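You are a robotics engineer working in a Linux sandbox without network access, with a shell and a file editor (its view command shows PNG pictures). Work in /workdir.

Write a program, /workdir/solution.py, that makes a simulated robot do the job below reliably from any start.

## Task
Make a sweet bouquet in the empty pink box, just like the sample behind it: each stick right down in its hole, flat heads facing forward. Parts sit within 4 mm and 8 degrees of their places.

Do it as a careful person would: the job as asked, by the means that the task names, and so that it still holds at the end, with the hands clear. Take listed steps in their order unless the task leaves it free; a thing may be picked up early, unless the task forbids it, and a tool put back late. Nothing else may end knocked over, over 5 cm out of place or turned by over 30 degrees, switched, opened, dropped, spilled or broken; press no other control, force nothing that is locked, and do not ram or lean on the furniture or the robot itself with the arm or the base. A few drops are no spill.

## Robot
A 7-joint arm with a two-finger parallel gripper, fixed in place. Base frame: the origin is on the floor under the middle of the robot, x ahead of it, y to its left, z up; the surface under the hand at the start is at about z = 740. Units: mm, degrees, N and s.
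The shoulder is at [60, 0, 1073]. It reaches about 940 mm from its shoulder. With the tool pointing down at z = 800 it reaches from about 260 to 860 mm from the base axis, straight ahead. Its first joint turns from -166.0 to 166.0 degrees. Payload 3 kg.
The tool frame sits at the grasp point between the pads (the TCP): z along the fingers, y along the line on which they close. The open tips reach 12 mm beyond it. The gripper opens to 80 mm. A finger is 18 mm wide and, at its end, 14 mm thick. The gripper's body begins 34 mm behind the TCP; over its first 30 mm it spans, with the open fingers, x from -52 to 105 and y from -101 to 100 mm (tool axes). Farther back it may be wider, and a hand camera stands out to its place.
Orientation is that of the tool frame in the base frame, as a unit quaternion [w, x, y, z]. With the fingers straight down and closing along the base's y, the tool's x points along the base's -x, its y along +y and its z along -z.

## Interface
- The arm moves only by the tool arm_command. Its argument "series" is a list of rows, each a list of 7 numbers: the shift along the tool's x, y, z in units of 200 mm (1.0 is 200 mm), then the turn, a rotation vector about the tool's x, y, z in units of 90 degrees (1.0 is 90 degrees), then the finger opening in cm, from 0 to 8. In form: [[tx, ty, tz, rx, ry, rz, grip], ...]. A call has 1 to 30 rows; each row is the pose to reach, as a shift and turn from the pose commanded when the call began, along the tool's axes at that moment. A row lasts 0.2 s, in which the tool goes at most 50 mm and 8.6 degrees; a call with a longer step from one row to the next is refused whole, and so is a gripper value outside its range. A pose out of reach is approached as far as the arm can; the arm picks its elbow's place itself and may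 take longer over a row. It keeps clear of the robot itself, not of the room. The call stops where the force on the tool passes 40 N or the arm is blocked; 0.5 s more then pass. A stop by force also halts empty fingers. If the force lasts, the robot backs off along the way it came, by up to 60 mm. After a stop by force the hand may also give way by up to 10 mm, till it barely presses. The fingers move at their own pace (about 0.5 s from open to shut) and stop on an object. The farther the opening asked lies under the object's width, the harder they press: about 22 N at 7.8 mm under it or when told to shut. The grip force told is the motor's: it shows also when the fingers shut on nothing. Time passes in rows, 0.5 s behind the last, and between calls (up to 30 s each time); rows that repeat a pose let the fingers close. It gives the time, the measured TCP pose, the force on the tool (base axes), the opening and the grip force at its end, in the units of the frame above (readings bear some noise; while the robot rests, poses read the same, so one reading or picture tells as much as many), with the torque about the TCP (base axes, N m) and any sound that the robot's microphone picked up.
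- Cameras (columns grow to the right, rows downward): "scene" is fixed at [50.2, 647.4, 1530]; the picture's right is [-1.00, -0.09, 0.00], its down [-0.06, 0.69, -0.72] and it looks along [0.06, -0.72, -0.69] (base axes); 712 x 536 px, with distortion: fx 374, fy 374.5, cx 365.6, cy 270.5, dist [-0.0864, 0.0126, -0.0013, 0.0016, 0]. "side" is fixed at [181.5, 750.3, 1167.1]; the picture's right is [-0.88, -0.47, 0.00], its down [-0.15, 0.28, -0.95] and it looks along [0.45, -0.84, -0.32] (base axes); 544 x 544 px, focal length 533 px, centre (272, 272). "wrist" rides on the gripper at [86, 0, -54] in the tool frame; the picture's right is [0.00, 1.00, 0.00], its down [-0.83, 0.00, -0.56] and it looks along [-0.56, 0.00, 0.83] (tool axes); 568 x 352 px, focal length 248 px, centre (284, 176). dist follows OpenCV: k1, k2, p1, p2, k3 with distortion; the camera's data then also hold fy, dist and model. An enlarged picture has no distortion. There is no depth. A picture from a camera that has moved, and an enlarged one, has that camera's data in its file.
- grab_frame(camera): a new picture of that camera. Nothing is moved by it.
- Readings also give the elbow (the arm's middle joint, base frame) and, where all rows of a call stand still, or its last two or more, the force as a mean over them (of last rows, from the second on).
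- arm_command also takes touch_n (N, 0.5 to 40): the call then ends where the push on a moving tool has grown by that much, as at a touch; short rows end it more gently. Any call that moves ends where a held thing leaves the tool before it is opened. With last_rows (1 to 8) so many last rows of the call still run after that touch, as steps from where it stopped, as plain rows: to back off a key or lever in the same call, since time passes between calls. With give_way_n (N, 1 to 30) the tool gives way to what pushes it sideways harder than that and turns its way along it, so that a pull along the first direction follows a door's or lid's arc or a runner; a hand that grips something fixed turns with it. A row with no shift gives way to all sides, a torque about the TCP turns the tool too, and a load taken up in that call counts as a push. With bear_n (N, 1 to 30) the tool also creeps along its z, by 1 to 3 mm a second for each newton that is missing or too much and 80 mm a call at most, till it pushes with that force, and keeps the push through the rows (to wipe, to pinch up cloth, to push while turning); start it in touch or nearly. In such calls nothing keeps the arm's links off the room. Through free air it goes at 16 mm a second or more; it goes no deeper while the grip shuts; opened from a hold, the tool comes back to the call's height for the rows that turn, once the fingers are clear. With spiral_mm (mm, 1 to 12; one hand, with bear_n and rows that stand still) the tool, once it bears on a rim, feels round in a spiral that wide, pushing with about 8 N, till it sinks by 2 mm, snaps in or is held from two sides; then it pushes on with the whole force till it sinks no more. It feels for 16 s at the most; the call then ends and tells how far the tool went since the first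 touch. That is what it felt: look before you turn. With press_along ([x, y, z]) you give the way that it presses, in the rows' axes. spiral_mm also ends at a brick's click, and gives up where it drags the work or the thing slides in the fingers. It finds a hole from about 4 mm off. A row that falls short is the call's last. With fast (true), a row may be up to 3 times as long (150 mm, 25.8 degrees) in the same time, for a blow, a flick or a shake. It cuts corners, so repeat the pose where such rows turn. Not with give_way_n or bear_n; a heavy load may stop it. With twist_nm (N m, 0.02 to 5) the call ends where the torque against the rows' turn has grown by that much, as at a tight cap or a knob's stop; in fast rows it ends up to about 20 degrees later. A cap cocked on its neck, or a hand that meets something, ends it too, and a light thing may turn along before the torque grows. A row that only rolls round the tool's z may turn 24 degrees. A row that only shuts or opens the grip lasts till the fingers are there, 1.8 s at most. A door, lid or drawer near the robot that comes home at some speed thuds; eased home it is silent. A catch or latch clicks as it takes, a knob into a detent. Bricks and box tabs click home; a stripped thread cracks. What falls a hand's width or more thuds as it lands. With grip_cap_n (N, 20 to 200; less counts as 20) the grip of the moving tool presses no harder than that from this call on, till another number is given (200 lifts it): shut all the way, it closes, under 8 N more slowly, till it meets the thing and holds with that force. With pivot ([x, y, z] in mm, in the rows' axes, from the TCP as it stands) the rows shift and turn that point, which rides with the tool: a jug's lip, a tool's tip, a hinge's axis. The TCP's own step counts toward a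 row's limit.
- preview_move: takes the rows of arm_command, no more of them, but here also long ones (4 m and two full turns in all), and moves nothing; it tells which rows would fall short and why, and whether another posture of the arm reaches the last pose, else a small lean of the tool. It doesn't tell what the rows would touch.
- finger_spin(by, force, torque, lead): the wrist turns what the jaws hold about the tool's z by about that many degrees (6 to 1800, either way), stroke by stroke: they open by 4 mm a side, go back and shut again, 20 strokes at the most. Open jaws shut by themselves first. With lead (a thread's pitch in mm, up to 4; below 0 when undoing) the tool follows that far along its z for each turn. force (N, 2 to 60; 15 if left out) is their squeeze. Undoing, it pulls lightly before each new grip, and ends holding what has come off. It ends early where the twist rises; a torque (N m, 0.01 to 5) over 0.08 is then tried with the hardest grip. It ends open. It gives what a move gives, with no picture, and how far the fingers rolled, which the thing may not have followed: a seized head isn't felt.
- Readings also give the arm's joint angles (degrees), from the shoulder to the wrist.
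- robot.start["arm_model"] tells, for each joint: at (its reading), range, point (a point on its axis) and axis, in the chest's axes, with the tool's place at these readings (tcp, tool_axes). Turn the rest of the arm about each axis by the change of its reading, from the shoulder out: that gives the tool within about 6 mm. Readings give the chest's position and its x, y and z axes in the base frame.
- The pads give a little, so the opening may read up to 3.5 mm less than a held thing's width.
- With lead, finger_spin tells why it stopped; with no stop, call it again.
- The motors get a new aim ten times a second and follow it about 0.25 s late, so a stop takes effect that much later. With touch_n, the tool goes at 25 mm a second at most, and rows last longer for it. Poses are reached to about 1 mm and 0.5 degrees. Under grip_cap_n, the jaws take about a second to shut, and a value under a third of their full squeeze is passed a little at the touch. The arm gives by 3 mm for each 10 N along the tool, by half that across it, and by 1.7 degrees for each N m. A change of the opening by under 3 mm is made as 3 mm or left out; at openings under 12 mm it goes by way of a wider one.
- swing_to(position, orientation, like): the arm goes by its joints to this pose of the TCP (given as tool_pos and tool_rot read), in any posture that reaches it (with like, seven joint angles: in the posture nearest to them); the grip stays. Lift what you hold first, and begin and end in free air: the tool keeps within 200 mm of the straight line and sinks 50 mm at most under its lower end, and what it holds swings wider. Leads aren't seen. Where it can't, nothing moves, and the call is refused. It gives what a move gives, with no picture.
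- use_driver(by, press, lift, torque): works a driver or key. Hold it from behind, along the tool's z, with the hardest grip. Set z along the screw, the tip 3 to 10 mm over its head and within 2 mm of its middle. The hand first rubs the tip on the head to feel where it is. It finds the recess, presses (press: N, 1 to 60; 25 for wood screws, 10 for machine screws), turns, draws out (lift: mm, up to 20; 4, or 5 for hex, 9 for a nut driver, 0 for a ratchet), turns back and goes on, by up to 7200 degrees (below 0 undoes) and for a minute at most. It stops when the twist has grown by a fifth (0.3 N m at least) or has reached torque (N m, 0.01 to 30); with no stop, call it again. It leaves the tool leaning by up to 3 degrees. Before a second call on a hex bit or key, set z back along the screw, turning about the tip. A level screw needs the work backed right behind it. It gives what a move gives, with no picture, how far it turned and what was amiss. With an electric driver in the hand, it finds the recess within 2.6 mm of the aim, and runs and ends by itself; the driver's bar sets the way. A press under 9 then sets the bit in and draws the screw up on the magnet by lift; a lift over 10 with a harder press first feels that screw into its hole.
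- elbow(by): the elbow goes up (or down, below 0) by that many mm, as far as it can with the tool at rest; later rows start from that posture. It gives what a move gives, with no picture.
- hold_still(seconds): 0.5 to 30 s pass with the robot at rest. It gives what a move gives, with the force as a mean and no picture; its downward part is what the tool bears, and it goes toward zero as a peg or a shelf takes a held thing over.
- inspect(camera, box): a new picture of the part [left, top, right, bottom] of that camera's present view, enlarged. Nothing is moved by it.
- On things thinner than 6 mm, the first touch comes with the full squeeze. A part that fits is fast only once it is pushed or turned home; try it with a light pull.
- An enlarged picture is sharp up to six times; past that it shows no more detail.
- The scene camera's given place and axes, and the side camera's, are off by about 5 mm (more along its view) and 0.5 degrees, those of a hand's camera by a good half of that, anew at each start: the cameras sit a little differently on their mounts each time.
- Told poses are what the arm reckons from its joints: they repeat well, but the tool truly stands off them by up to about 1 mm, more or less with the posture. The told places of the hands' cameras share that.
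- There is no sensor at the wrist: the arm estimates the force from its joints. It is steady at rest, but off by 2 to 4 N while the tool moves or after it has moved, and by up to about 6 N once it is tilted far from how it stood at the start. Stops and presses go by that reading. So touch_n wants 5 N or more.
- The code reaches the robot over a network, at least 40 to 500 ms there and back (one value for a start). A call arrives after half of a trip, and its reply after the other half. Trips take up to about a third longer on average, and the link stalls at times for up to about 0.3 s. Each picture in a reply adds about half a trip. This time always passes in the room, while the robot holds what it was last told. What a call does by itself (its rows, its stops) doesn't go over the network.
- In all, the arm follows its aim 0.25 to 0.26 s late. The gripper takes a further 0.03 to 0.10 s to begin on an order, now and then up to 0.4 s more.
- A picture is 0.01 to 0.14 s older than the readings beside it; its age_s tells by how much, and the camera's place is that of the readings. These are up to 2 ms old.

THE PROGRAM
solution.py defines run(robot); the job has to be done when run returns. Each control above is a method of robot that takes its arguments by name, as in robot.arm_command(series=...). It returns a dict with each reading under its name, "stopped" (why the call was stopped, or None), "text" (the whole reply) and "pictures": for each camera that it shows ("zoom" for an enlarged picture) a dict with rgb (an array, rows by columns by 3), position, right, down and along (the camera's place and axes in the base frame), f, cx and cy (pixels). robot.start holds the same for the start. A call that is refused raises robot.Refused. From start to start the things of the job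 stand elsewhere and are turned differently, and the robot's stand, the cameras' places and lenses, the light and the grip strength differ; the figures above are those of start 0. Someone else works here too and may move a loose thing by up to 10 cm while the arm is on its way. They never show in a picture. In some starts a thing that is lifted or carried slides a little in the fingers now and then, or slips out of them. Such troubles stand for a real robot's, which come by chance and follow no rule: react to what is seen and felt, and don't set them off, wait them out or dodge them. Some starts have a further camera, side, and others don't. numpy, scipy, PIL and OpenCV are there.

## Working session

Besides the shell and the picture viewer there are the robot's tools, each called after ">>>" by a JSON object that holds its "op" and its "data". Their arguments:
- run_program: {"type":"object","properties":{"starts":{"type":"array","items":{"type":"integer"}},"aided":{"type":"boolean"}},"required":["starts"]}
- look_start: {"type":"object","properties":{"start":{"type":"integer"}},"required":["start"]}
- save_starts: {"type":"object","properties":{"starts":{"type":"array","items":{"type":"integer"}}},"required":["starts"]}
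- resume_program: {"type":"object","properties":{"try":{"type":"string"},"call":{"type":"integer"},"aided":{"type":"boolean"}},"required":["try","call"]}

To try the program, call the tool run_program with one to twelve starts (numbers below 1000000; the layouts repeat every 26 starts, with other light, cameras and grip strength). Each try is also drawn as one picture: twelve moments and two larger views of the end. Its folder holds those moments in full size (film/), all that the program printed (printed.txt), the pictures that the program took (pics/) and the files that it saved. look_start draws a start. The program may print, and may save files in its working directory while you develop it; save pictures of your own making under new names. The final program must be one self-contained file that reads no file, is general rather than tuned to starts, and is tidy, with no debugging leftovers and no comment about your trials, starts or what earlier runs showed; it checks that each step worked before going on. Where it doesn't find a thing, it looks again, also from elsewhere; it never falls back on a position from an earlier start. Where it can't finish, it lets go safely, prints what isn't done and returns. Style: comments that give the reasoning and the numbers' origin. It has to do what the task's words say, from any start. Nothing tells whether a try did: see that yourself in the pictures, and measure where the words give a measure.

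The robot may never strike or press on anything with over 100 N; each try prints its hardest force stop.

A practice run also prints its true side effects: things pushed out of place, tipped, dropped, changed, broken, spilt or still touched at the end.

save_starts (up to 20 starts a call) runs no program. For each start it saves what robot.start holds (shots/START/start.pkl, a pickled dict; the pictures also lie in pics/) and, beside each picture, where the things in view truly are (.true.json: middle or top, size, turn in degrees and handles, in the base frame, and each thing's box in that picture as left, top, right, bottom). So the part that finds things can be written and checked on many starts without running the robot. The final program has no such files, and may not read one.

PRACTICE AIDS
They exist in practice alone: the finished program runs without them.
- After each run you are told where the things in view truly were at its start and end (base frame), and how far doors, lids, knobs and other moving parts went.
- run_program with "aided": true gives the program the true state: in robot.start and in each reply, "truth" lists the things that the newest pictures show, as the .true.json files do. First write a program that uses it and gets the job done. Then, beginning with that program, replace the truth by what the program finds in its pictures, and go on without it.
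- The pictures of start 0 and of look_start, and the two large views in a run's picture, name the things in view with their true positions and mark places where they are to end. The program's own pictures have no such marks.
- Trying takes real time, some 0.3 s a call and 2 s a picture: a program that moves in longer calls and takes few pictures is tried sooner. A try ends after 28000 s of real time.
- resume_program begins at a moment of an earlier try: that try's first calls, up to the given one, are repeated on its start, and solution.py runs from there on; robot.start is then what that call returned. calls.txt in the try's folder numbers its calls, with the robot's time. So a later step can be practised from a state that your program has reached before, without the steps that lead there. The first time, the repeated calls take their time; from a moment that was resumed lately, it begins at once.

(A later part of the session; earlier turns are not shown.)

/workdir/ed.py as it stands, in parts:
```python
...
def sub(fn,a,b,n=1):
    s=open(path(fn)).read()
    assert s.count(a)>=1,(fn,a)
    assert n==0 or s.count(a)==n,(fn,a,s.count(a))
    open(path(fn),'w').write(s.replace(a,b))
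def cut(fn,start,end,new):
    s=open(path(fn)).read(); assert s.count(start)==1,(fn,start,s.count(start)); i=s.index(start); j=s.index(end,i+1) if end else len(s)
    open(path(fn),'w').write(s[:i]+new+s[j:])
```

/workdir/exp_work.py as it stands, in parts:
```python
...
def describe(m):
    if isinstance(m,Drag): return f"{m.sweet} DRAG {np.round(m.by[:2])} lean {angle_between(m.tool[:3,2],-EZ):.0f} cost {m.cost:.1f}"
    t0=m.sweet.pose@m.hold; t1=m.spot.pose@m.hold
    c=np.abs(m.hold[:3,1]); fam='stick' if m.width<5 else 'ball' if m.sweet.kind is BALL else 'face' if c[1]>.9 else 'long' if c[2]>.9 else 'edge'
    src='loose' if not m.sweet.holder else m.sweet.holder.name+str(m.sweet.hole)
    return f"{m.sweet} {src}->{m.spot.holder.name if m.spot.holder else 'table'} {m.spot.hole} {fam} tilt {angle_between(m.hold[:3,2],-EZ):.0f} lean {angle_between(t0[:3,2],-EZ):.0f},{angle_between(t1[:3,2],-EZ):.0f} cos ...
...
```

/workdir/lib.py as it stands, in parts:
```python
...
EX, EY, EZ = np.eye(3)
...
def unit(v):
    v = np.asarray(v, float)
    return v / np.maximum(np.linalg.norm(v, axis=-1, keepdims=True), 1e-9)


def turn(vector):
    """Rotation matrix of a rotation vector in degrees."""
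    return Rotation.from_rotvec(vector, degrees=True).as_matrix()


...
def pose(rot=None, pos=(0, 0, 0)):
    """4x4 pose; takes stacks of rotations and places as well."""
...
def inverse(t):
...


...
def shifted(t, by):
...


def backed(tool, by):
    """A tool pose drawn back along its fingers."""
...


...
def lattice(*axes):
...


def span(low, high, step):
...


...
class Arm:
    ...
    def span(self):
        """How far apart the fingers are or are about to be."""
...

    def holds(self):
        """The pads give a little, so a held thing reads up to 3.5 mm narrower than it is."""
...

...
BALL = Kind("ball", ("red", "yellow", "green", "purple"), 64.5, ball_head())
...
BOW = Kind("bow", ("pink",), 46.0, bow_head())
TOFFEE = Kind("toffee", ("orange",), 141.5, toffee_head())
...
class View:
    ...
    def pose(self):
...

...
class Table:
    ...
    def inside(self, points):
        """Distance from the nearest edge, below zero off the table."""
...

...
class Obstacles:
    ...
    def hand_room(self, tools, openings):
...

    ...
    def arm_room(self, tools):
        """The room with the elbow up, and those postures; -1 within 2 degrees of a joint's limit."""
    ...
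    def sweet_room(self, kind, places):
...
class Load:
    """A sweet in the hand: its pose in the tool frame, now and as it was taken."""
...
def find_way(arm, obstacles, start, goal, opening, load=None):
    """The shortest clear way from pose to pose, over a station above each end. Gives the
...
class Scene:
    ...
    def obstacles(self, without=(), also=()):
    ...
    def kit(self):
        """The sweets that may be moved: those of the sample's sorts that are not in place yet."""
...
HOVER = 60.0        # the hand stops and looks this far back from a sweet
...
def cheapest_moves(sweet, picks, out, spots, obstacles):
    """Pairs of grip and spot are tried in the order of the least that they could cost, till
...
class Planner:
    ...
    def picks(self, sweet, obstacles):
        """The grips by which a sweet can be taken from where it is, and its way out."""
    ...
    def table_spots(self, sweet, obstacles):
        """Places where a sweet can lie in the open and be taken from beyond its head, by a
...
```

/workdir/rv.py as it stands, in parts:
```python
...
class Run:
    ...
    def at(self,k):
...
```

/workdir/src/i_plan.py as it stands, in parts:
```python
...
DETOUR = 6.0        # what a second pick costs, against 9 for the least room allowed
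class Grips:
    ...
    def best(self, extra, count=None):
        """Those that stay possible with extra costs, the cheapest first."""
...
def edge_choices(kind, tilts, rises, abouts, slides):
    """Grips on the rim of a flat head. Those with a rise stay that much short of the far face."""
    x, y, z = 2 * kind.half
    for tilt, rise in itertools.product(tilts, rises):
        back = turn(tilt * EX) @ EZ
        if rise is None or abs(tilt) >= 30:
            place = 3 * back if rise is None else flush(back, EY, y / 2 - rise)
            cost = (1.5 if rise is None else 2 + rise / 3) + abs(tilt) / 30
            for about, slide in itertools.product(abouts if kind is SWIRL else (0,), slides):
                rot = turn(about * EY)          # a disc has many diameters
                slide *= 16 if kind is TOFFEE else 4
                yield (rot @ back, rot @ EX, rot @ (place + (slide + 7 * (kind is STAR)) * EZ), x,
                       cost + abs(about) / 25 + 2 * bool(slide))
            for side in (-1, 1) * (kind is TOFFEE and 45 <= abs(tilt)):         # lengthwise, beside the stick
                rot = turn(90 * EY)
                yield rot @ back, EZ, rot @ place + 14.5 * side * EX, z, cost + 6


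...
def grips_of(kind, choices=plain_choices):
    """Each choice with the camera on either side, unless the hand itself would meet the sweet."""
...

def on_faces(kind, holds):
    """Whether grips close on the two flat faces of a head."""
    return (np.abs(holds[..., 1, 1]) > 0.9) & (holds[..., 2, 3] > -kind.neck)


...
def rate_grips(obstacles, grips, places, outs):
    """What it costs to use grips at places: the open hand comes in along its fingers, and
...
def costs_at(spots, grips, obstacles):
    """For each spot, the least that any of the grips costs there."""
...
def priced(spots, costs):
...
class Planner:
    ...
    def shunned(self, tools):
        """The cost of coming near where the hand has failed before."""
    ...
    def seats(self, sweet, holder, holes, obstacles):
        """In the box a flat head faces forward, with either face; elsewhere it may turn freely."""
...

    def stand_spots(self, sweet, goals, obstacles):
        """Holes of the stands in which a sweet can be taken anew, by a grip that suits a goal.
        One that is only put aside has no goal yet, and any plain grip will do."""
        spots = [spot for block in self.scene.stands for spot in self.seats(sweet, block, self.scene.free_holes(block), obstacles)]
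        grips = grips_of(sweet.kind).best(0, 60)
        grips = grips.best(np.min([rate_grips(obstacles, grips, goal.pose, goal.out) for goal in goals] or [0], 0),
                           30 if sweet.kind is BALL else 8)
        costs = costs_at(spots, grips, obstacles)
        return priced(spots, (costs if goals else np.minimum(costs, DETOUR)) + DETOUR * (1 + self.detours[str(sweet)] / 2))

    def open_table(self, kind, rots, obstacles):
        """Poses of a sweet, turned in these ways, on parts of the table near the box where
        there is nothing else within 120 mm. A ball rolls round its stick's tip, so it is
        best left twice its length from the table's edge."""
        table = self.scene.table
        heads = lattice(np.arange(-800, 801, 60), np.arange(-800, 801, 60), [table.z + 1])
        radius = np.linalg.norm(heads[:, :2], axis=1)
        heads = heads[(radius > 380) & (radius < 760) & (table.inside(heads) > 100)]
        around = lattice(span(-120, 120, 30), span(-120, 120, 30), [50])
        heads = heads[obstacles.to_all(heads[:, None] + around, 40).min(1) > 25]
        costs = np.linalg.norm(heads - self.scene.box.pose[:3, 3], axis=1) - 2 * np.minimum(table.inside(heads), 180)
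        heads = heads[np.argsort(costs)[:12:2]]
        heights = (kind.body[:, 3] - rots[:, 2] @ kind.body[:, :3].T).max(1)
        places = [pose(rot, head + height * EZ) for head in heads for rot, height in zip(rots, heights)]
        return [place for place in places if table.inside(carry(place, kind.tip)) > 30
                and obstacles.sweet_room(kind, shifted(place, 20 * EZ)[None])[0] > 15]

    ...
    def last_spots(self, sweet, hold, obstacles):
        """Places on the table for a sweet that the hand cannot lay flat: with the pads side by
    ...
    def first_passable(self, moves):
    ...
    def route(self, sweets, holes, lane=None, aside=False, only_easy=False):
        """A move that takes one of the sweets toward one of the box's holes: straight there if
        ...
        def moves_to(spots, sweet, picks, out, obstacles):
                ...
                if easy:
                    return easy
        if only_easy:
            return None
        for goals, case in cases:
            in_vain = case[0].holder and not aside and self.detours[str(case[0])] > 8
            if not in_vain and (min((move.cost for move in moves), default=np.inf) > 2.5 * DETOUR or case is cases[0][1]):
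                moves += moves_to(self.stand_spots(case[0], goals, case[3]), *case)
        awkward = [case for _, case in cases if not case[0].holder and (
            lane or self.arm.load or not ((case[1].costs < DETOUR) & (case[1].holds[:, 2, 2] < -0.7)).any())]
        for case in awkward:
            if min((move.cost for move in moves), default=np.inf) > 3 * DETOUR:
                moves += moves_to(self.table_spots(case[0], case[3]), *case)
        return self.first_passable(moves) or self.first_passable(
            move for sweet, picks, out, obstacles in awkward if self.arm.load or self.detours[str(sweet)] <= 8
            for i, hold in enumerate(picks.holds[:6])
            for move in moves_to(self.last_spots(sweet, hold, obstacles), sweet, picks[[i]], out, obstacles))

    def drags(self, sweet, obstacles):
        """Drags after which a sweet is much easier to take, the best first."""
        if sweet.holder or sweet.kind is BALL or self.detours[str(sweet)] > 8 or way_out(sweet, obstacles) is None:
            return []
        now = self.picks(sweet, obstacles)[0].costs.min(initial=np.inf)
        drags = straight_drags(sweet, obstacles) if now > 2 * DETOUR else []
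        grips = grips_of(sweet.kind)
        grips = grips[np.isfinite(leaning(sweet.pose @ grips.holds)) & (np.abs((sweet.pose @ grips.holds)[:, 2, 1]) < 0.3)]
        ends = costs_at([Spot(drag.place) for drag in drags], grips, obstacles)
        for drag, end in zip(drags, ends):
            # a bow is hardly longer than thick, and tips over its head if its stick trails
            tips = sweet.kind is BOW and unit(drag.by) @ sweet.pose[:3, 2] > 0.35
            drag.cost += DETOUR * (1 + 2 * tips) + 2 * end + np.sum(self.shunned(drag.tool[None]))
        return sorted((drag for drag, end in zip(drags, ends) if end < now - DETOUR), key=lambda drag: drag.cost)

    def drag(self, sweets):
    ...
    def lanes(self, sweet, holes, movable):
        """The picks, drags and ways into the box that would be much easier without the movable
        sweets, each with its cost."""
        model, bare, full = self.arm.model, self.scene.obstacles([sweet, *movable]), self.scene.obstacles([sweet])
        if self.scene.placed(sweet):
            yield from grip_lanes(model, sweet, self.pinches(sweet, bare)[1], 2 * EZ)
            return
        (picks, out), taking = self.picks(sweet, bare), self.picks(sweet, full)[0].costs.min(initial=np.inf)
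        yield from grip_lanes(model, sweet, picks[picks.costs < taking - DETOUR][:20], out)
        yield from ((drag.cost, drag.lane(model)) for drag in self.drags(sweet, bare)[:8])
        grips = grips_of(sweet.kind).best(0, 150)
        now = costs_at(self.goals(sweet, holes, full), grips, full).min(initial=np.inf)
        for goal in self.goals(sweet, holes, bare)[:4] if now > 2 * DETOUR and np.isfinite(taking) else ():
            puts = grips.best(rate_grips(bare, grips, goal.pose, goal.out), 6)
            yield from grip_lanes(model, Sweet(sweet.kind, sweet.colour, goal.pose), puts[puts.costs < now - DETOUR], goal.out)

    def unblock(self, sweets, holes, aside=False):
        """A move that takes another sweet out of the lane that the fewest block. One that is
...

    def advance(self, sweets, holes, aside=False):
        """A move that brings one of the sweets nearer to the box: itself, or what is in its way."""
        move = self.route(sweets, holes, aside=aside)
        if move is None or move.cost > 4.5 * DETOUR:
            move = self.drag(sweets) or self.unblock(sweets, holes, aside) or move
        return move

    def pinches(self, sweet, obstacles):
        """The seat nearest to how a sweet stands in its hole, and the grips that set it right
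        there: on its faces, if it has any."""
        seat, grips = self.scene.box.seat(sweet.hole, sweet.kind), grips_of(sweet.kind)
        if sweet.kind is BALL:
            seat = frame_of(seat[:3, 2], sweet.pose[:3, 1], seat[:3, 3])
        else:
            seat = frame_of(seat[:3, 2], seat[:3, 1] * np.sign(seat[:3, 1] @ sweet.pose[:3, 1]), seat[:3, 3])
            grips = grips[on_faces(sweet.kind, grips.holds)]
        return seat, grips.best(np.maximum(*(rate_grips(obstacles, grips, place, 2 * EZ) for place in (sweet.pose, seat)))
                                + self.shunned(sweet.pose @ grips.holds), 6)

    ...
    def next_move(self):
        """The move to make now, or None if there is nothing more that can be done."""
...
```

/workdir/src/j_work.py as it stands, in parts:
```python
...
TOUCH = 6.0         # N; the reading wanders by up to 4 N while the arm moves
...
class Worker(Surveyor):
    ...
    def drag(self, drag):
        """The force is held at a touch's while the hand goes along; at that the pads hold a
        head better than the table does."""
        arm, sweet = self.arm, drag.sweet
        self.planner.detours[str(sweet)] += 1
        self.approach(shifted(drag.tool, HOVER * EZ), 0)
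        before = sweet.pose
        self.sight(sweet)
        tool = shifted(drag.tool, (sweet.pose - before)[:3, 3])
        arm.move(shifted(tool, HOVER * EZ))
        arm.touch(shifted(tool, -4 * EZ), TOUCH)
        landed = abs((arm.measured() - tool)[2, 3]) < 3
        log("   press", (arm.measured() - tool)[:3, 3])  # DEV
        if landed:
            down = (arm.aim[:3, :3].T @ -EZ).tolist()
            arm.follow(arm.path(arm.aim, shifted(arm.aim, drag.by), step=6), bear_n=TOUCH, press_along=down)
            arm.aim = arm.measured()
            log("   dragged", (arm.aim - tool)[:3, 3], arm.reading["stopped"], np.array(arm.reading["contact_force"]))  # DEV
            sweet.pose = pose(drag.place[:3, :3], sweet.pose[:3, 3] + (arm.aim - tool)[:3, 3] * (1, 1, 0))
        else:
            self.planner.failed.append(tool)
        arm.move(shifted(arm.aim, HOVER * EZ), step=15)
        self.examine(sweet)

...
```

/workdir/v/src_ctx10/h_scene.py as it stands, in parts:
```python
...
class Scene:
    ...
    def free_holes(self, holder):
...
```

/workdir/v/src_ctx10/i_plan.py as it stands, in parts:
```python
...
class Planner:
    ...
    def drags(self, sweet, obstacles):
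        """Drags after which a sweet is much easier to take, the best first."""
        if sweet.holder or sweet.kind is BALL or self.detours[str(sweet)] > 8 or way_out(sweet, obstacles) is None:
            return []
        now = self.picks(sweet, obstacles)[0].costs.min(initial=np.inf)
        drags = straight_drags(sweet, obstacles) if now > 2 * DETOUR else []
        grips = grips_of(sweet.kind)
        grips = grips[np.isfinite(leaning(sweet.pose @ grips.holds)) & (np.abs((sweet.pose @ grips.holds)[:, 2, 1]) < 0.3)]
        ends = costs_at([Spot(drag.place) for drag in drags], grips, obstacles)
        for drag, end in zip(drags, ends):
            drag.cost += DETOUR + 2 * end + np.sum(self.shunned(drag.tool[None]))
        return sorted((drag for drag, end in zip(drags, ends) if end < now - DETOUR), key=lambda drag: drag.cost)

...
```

View /workdir/v/a.png

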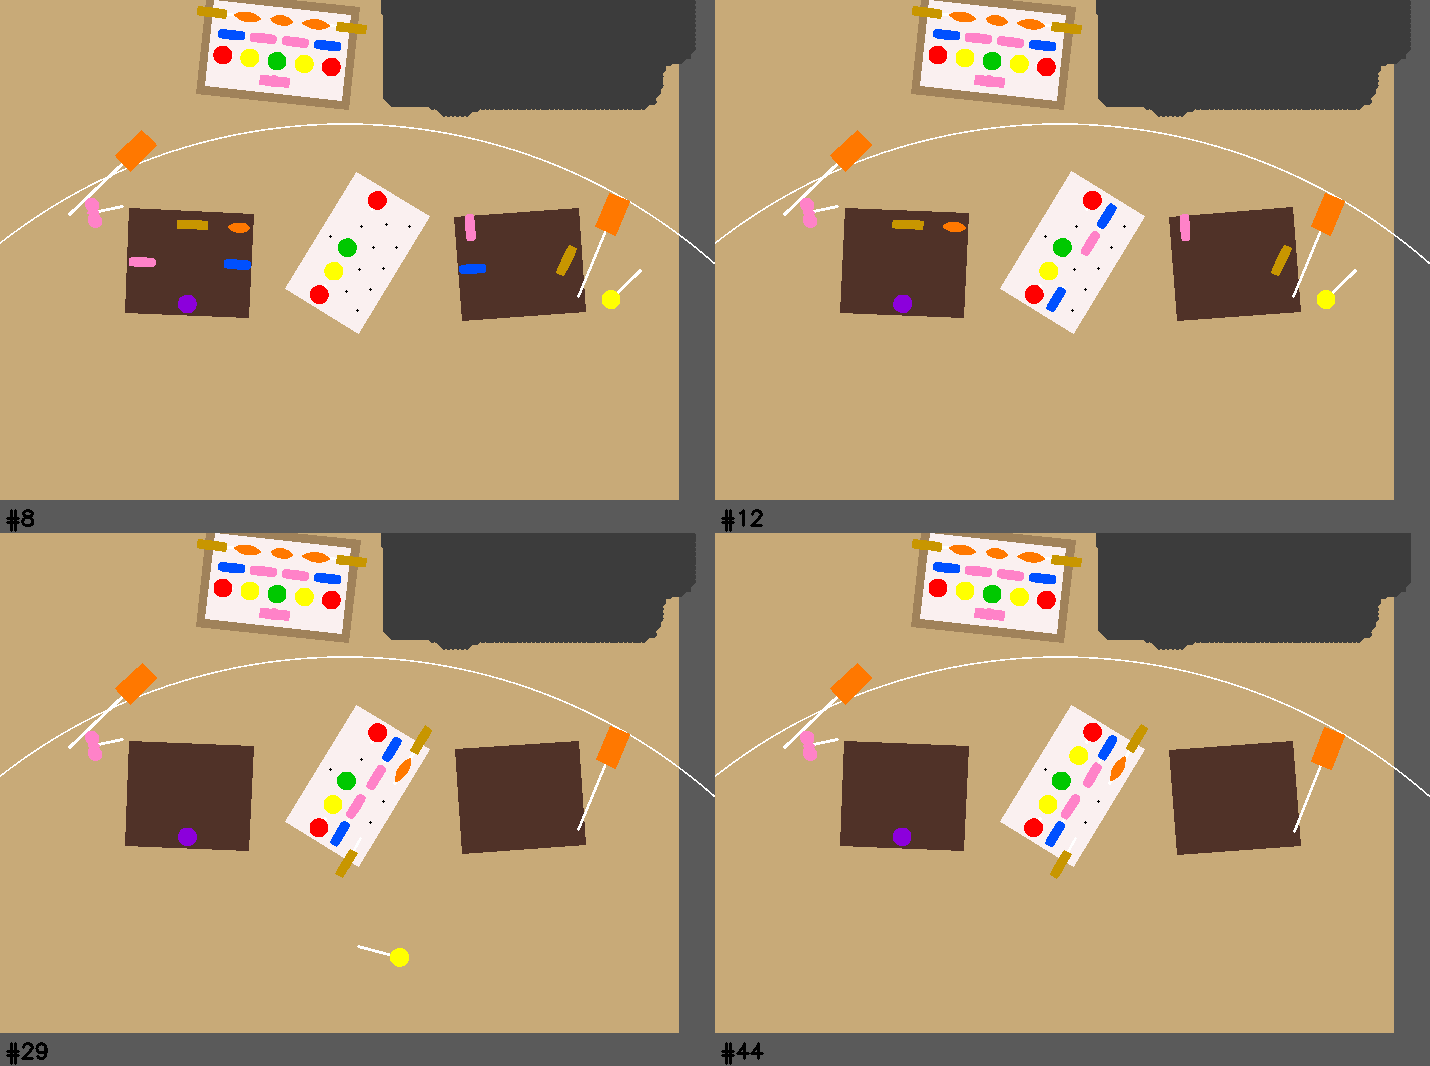

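```bash
cd /workdir && cat src/g_room.py
```

```text
# ---------------------------------------------------------------- keeping clear

FAR = 25.0          # more room than this counts for nothing
NEED = 2.0          # room at the work: about 1 mm each for the arm and for what it has seen
FINGER_POINTS, PALM_POINTS = box_points(FINGER, 99), box_points(PALM, 45)
LINK_RADII = np.repeat([56, 80], [4, 6])


def link_balls(model, q):
    """The middles of the balls that stand for the last link, the wrist and the forearm."""
    tools, points, axes = model.forward(q)
    elbow, wrist = points[:, 3], points[:, 5]
    return np.stack([backed(tools, by)[:, :3, 3] for by in (140, 175, 210, 245)]
                    + [wrist + side * 45 * axes[:, 5] for side in (-1, 1)]
                    + [wrist + share * (elbow - wrist) for share in (0.25, 0.5, 0.75, 1)], 1)


class Obstacles:
    """What the arm has to keep clear of. Rooms are in mm, for stacks of poses. Fingertips
    may come 2 mm nearer to a level top than to anything else, since its height is known
    best; the rest of the hand stays 3 mm farther off, the arm's links by their thickness."""

    def __init__(self, model, table, holders, sweets):
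        self.model, self.table, self.holders = model, table, holders
        rims = [carry(holder.pose, holder.outline(4)[0]) for holder in holders]
        self.balls = np.vstack([[0, 0, 0, 0]] + [sweet.body() for sweet in sweets]
                               + [np.c_[rim, np.zeros(len(rim))] for rim in rims])
        self.tree = cKDTree(self.balls[:, :3])

    def to_solids(self, points):
        """Distance from the table, the walls, the pillars and the blocks."""
        room = np.minimum(points[..., 2] - self.table.z, self.table.distance(points))
        for holder in self.holders:
            near = np.abs(points - holder.pose[:3, 3]).max(-1) < 240
            near &= points[..., 2] < holder.pose[2, 3] + 4 * FAR
            room[near] = np.minimum(room[near], holder.distance(points[near]))
        return room

    def to_balls(self, points, limit=FAR):
        distance, index = self.tree.query(points, distance_upper_bound=limit + STICK_RADIUS)
        return np.minimum(distance - self.balls[index % len(self.balls), 3], limit)

    def to_all(self, points, limit=FAR):
        return np.minimum(self.to_solids(points), self.to_balls(points, limit))

    def hand_room(self, tools, openings):
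        openings = np.broadcast_to(openings, len(tools))
        finger = FINGER_POINTS + openings[:, None, None] / 2 * EY
        fingers = carry(tools, np.concatenate([finger, finger * (1, -1, 1)], 1))
        room = np.minimum(self.to_solids(fingers).min(1) + 2, self.to_solids(carry(tools, PALM_POINTS)).min(1) - 3)
        return np.minimum(room, hand_to_balls(tools, openings, self.balls))

    def links_room(self, q):
        return (self.to_all(link_balls(self.model, q), LINK_RADII.max() + FAR) - LINK_RADII).min(1)

    def arm_room(self, tools):
        """The room with the elbow up, and those postures; -1 within 2 degrees of a joint's limit."""
        q, slack = self.model.posture(tools)
        return np.where(slack > 2, self.links_room(q), -1), q

    def sweet_room(self, kind, places):
        return (self.to_all(carry(places, kind.body[:, :3])) - kind.body[:, 3]).min(1)

    def in_sight(self, target, eyes):
        """Whether the lines from a target to the eyes are free, but for the first 35 mm."""
        lines = target + unit(eyes - target)[:, None] * np.arange(35, 260, 8)[:, None]
        return self.to_all(lines).min(1) > 6


def hand_to_balls(tools, openings, balls):
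    """The room between the hand and small balls. All its boxes lie within x = 27 +- 79, y = +-105 and z = -145 to 12."""
    if len(tools) > 64:         # in small batches, which take little memory and few of the balls
        return np.concatenate([hand_to_balls(tools[i:i + 64], openings[i:i + 64], balls) for i in range(0, len(tools), 64)])
    room = np.full(len(tools), FAR)
    low, high = tools[:, :3, 3].min(0) - 200, tools[:, :3, 3].max(0) + 200
    balls = balls[((balls[:, :3] > low) & (balls[:, :3] < high)).all(1)]
    local = carry(inverse(tools), balls[:, :3])
    x, y, z = np.moveaxis(local, -1, 0)
    which, ball = np.nonzero((np.abs(x - 27) < 79 + FAR) & (np.abs(y) < 105 + FAR) & (z > -145 - FAR) & (z < 12 + FAR))
    local = local[which, ball]
    from_pad = np.c_[local[:, 0], np.abs(local[:, 1]) - openings[which] / 2, local[:, 2]]
    distances = [box_distance(np.abs(points - box.mean(0)) - (box[1] - box[0]) / 2) - margin
                 for points, boxes, margin in ((from_pad, FINGER, 0), (local, PALM, 3)) for box in boxes]
    np.minimum.at(room, which, functools.reduce(np.minimum, distances) - balls[ball, 3])
    return room


class Load:
    """A sweet in the hand: its pose in the tool frame, now and as it was taken."""

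    def __init__(self, sweet, grip, width):
        self.sweet, self.grip, self.taken, self.width = sweet, grip, grip, width
        self.unsure = False     # it has not gone into a hole, so it may not lie as it seems to


def stations_above(tool, load=None):
    """A pose and poses higher up, also nearer to the base and more upright, as reach and
    walls may ask for. A leaning stick may have to go along its own line, past its neighbours."""
    inward = -unit(tool[:3, 3] * (1, 1, 0))
    lean, _ = lean_and_yaw(tool[:3, :3])
    found = [tool]
    for height, (way, share) in itertools.product((930, 1000, 1080, 1150), ((0, 0), (70, 0.3), (180, 0.7))):
        if height > tool[2, 3] - way / 3:
            place = (*(tool[:3, 3] + way * inward)[:2], max(height, tool[2, 3]))
            found.append(pose(turn(-share * lean) @ tool[:3, :3], place))
    line = (tool @ load.grip)[:3, 2] if load else -tool[:3, 2]
    if 4 < angle_between(line, EZ) < 50:
        found += [shifted(tool, by * line) for by in (90, 140)]
    return np.array(found)


def find_way(arm, obstacles, start, goal, opening, load=None):
    """The shortest clear way from pose to pose, over a station above each end. Gives the
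    poses to go to, one after the other, or None."""
    def rooms(tools):
        room = np.minimum(obstacles.arm_room(tools)[0], obstacles.hand_room(tools, opening))
        return np.minimum(room, obstacles.sweet_room(load.sweet.kind, tools @ load.grip)) if load else room

    ends = np.array([start, goal])
    first, last = arm.model.posture(ends)[0]
    first = arm.joints() if np.array_equal(start, arm.aim) else first
    at_ends = np.minimum(rooms(ends) - 1, NEED)

    def asked(tools):
        """The room asked for grows to 12 mm away from the ends, where the arm goes faster."""
        moved = np.linalg.norm(carry(tools, 100 * np.eye(3))[:, None] - carry(ends, 100 * np.eye(3)), axis=-1).max(-1)
        return np.minimum((at_ends + 0.12 * moved).min(1), 12)

    checked = {}

    def leg_clear(a, b):
        key = a.tobytes() + b.tobytes()
        if key not in checked:
            tools = arm.path(a, b, step=10, degrees=3.5)
            checked[key] = (rooms(tools) >= asked(tools)).all()
        return checked[key]

    def arm_follows(legs):
        """With the elbow as it will wander. Up to 70 degrees of that can be taken back."""
        tools = np.concatenate([arm.path(a, b, step=20, degrees=6) for a, b in legs])
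        q = arm.model.track(first, tools)
        return (q is not None and np.abs(q[-1] - last).max() < max(70, np.abs(q[0] - arm.model.posture(tools[:1])[0]).max())
                and (obstacles.links_room(q) >= np.minimum(asked(tools), obstacles.links_room(q[:1])) - 10).all())

    def length(legs):
        return sum(np.linalg.norm((b - a)[:3, 3]) + 30 for a, b in legs)

    outs, ins = ([tools[0], *tools[1:][(rooms(tools) >= asked(tools))[1:]]]
                 for tools in (stations_above(end, load) for end in ends))
    ways = sorted(([(a, b) for a, b in ((start, out), (out, into), (into, goal)) if np.any(a != b)]
                   for out in outs for into in ins), key=length)
    free = (legs for legs in ways if all(leg_clear(*leg) for leg in legs[:1] + legs[:0:-1]))
    return next(([b for _, b in legs] for legs in itertools.islice(free, 12) if not legs or arm_follows(legs)), None)


def backdrops(obstacles, tool, load):
    """Poses near the given one and turned like it, from which the camera sees the held stick
    against bare wood; the nearest first."""
    table, kind = obstacles.table, load.sweet.kind
    shifts = lattice(span(-200, 200, 40), span(-200, 200, 40), (0, 60, 120))
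    shifts = shifts[np.argsort(np.linalg.norm(shifts, axis=1))]
    points = carry(tool @ load.grip, np.outer((0.6, 0.8, 1, 1.15), kind.tip))
    lines = points + span(0, 600, 10)[:, None, None] * unit(points - (tool @ MOUNT)[:3, 3]) + shifts[:, None, None]
    room = np.min([obstacles.to_balls(lines) - 8, table.distance(lines), table.inside(lines)]
                  + [holder.distance(lines) - 8 for holder in obstacles.holders if holder.shade == "white"], 0)
    ended = lines[..., 2] < table.z
    tools = shifted(tool, shifts[((room > 0) | ended).all((1, 2)) & ended[:, -1].all(1)])
    if not len(tools):
        return tools
    room = np.min([obstacles.hand_room(tools, load.width), obstacles.arm_room(tools)[0],
                   obstacles.sweet_room(kind, tools @ load.grip)], 0)
    return tools[room > 12]


def view_poses(arm, obstacles, target, distance, wanted):
    """Tool poses from which the camera looks at a target, as nearly as can be from the
    wanted direction; the best first. The target lies 6 degrees off the picture's middle,
    away from the fingers."""
    aside = unit(np.cross(wanted, (0.3, 0.9, 0.1)))
    offs = [(0, 0)] + list(itertools.product((14, 28, 42), range(0, 360, 45)))
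    ways = np.array([turn(about * wanted) @ turn(off * aside) @ wanted for off, about in offs])
    ways = ways[ways[:, 2] > 0.55]
    rolls = pose(turn(np.arange(0, 360, 20)[:, None] * EZ) @ turn(-6 * EX))
    tools = (frame_of(-ways, (0.3, 0.9, 0), target + distance * ways)[:, None] @ rolls @ inverse(MOUNT)).reshape(-1, 4, 4)
    cost = np.repeat(angle_between(ways, wanted) + 25 * ~obstacles.in_sight(target, target + distance * ways), len(rolls))
    lean = angle_between(tools[:, :3, 2], -EZ)
    room, q = obstacles.arm_room(tools)
    cost += 0.5 * np.maximum(lean - 30, 0) + 0.06 * np.abs(q - arm.joints()).max(1)
    if arm.load:
        room = np.minimum(room, obstacles.sweet_room(arm.load.sweet.kind, tools @ arm.load.grip))
    good = (lean < 55) & (np.minimum(room, obstacles.hand_room(tools, arm.span())) > 15)
    return tools[good][np.argsort(cost[good])]
```

```bash
cd /workdir && cat > t1.py <<'E'
from rv import *
r=Run('034_start128',False)
S=r.at(8); P=S.planner; sc=S.scene; arm=S.arm
b=[s for s in sc.kit() if str(s)=='yellow ball'][0]
ob=sc.obstacles([b]); picks,out=P.picks(b,ob)
ms=cheapest_moves(b,picks,out,P.table_spots(b,ob),ob)
for m in ms[:8]:
    start=shifted(b.pose@m.hold,m.out); goal=shifted(m.spot.pose@m.hold,m.spot.out); load=Load(b,inverse(m.hold),m.width); hover=backed(b.pose@m.hold,HOVER)
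    print(describe(m),m.spot.pose[:2,3],find_way(arm,ob,start,goal,m.width,load) is not None,find_way(arm,sc.obstacles(),arm.aim,hover,m.width+8) is not None)
m=ms[0]; hover=backed(b.pose@m.hold,HOVER); print(hover.round(2))
for h in range(0,260,20):
    t=shifted(hover,h*EZ)[None]; print(h,ob.hand_room(t,35),ob.arm_room(t)[0])
E
python3 t1.py
```

```text
yellow ball loose->table None ball tilt 90 lean 1,0 cost 18.3 [340. 220.] False True
yellow ball loose->table None ball tilt 90 lean 1,0 cost 18.3 [340. 220.] False True
yellow ball loose->table None ball tilt 90 lean 1,0 cost 18.3 [340. 220.] False True
yellow ball loose->table None ball tilt 90 lean 1,0 cost 18.3 [340. 220.] False True
yellow ball loose->table None ball tilt 90 lean 1,0 cost 18.3 [340. 220.] False True
yellow ball loose->table None ball tilt 90 lean 1,0 cost 18.3 [340. 220.] False True
yellow ball loose->table None ball tilt 90 lean 1,0 cost 18.3 [340. 220.] False True
yellow ball loose->table None ball tilt 90 lean 1,0 cost 18.3 [-20. 700.] False True
[[ -0.9   0.5  -0.  706.9]
 [  0.5   0.9  -0.  127.4]
 [  0.   -0.   -1.  818.8]
 [  0.    0.    0.    1. ]]
0 [7.6] [25.]
20 [7.5] [25.]
40 [7.4] [25.]
60 [17.7] [25.]
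80 [25.] [25.]
100 [25.] [25.]
120 [25.] [25.]
140 [25.] [25.]
160 [25.] [25.]
180 [25.] [25.]
200 [25.] [25.]
220 [25.] [25.]
240 [25.] [25.]
```

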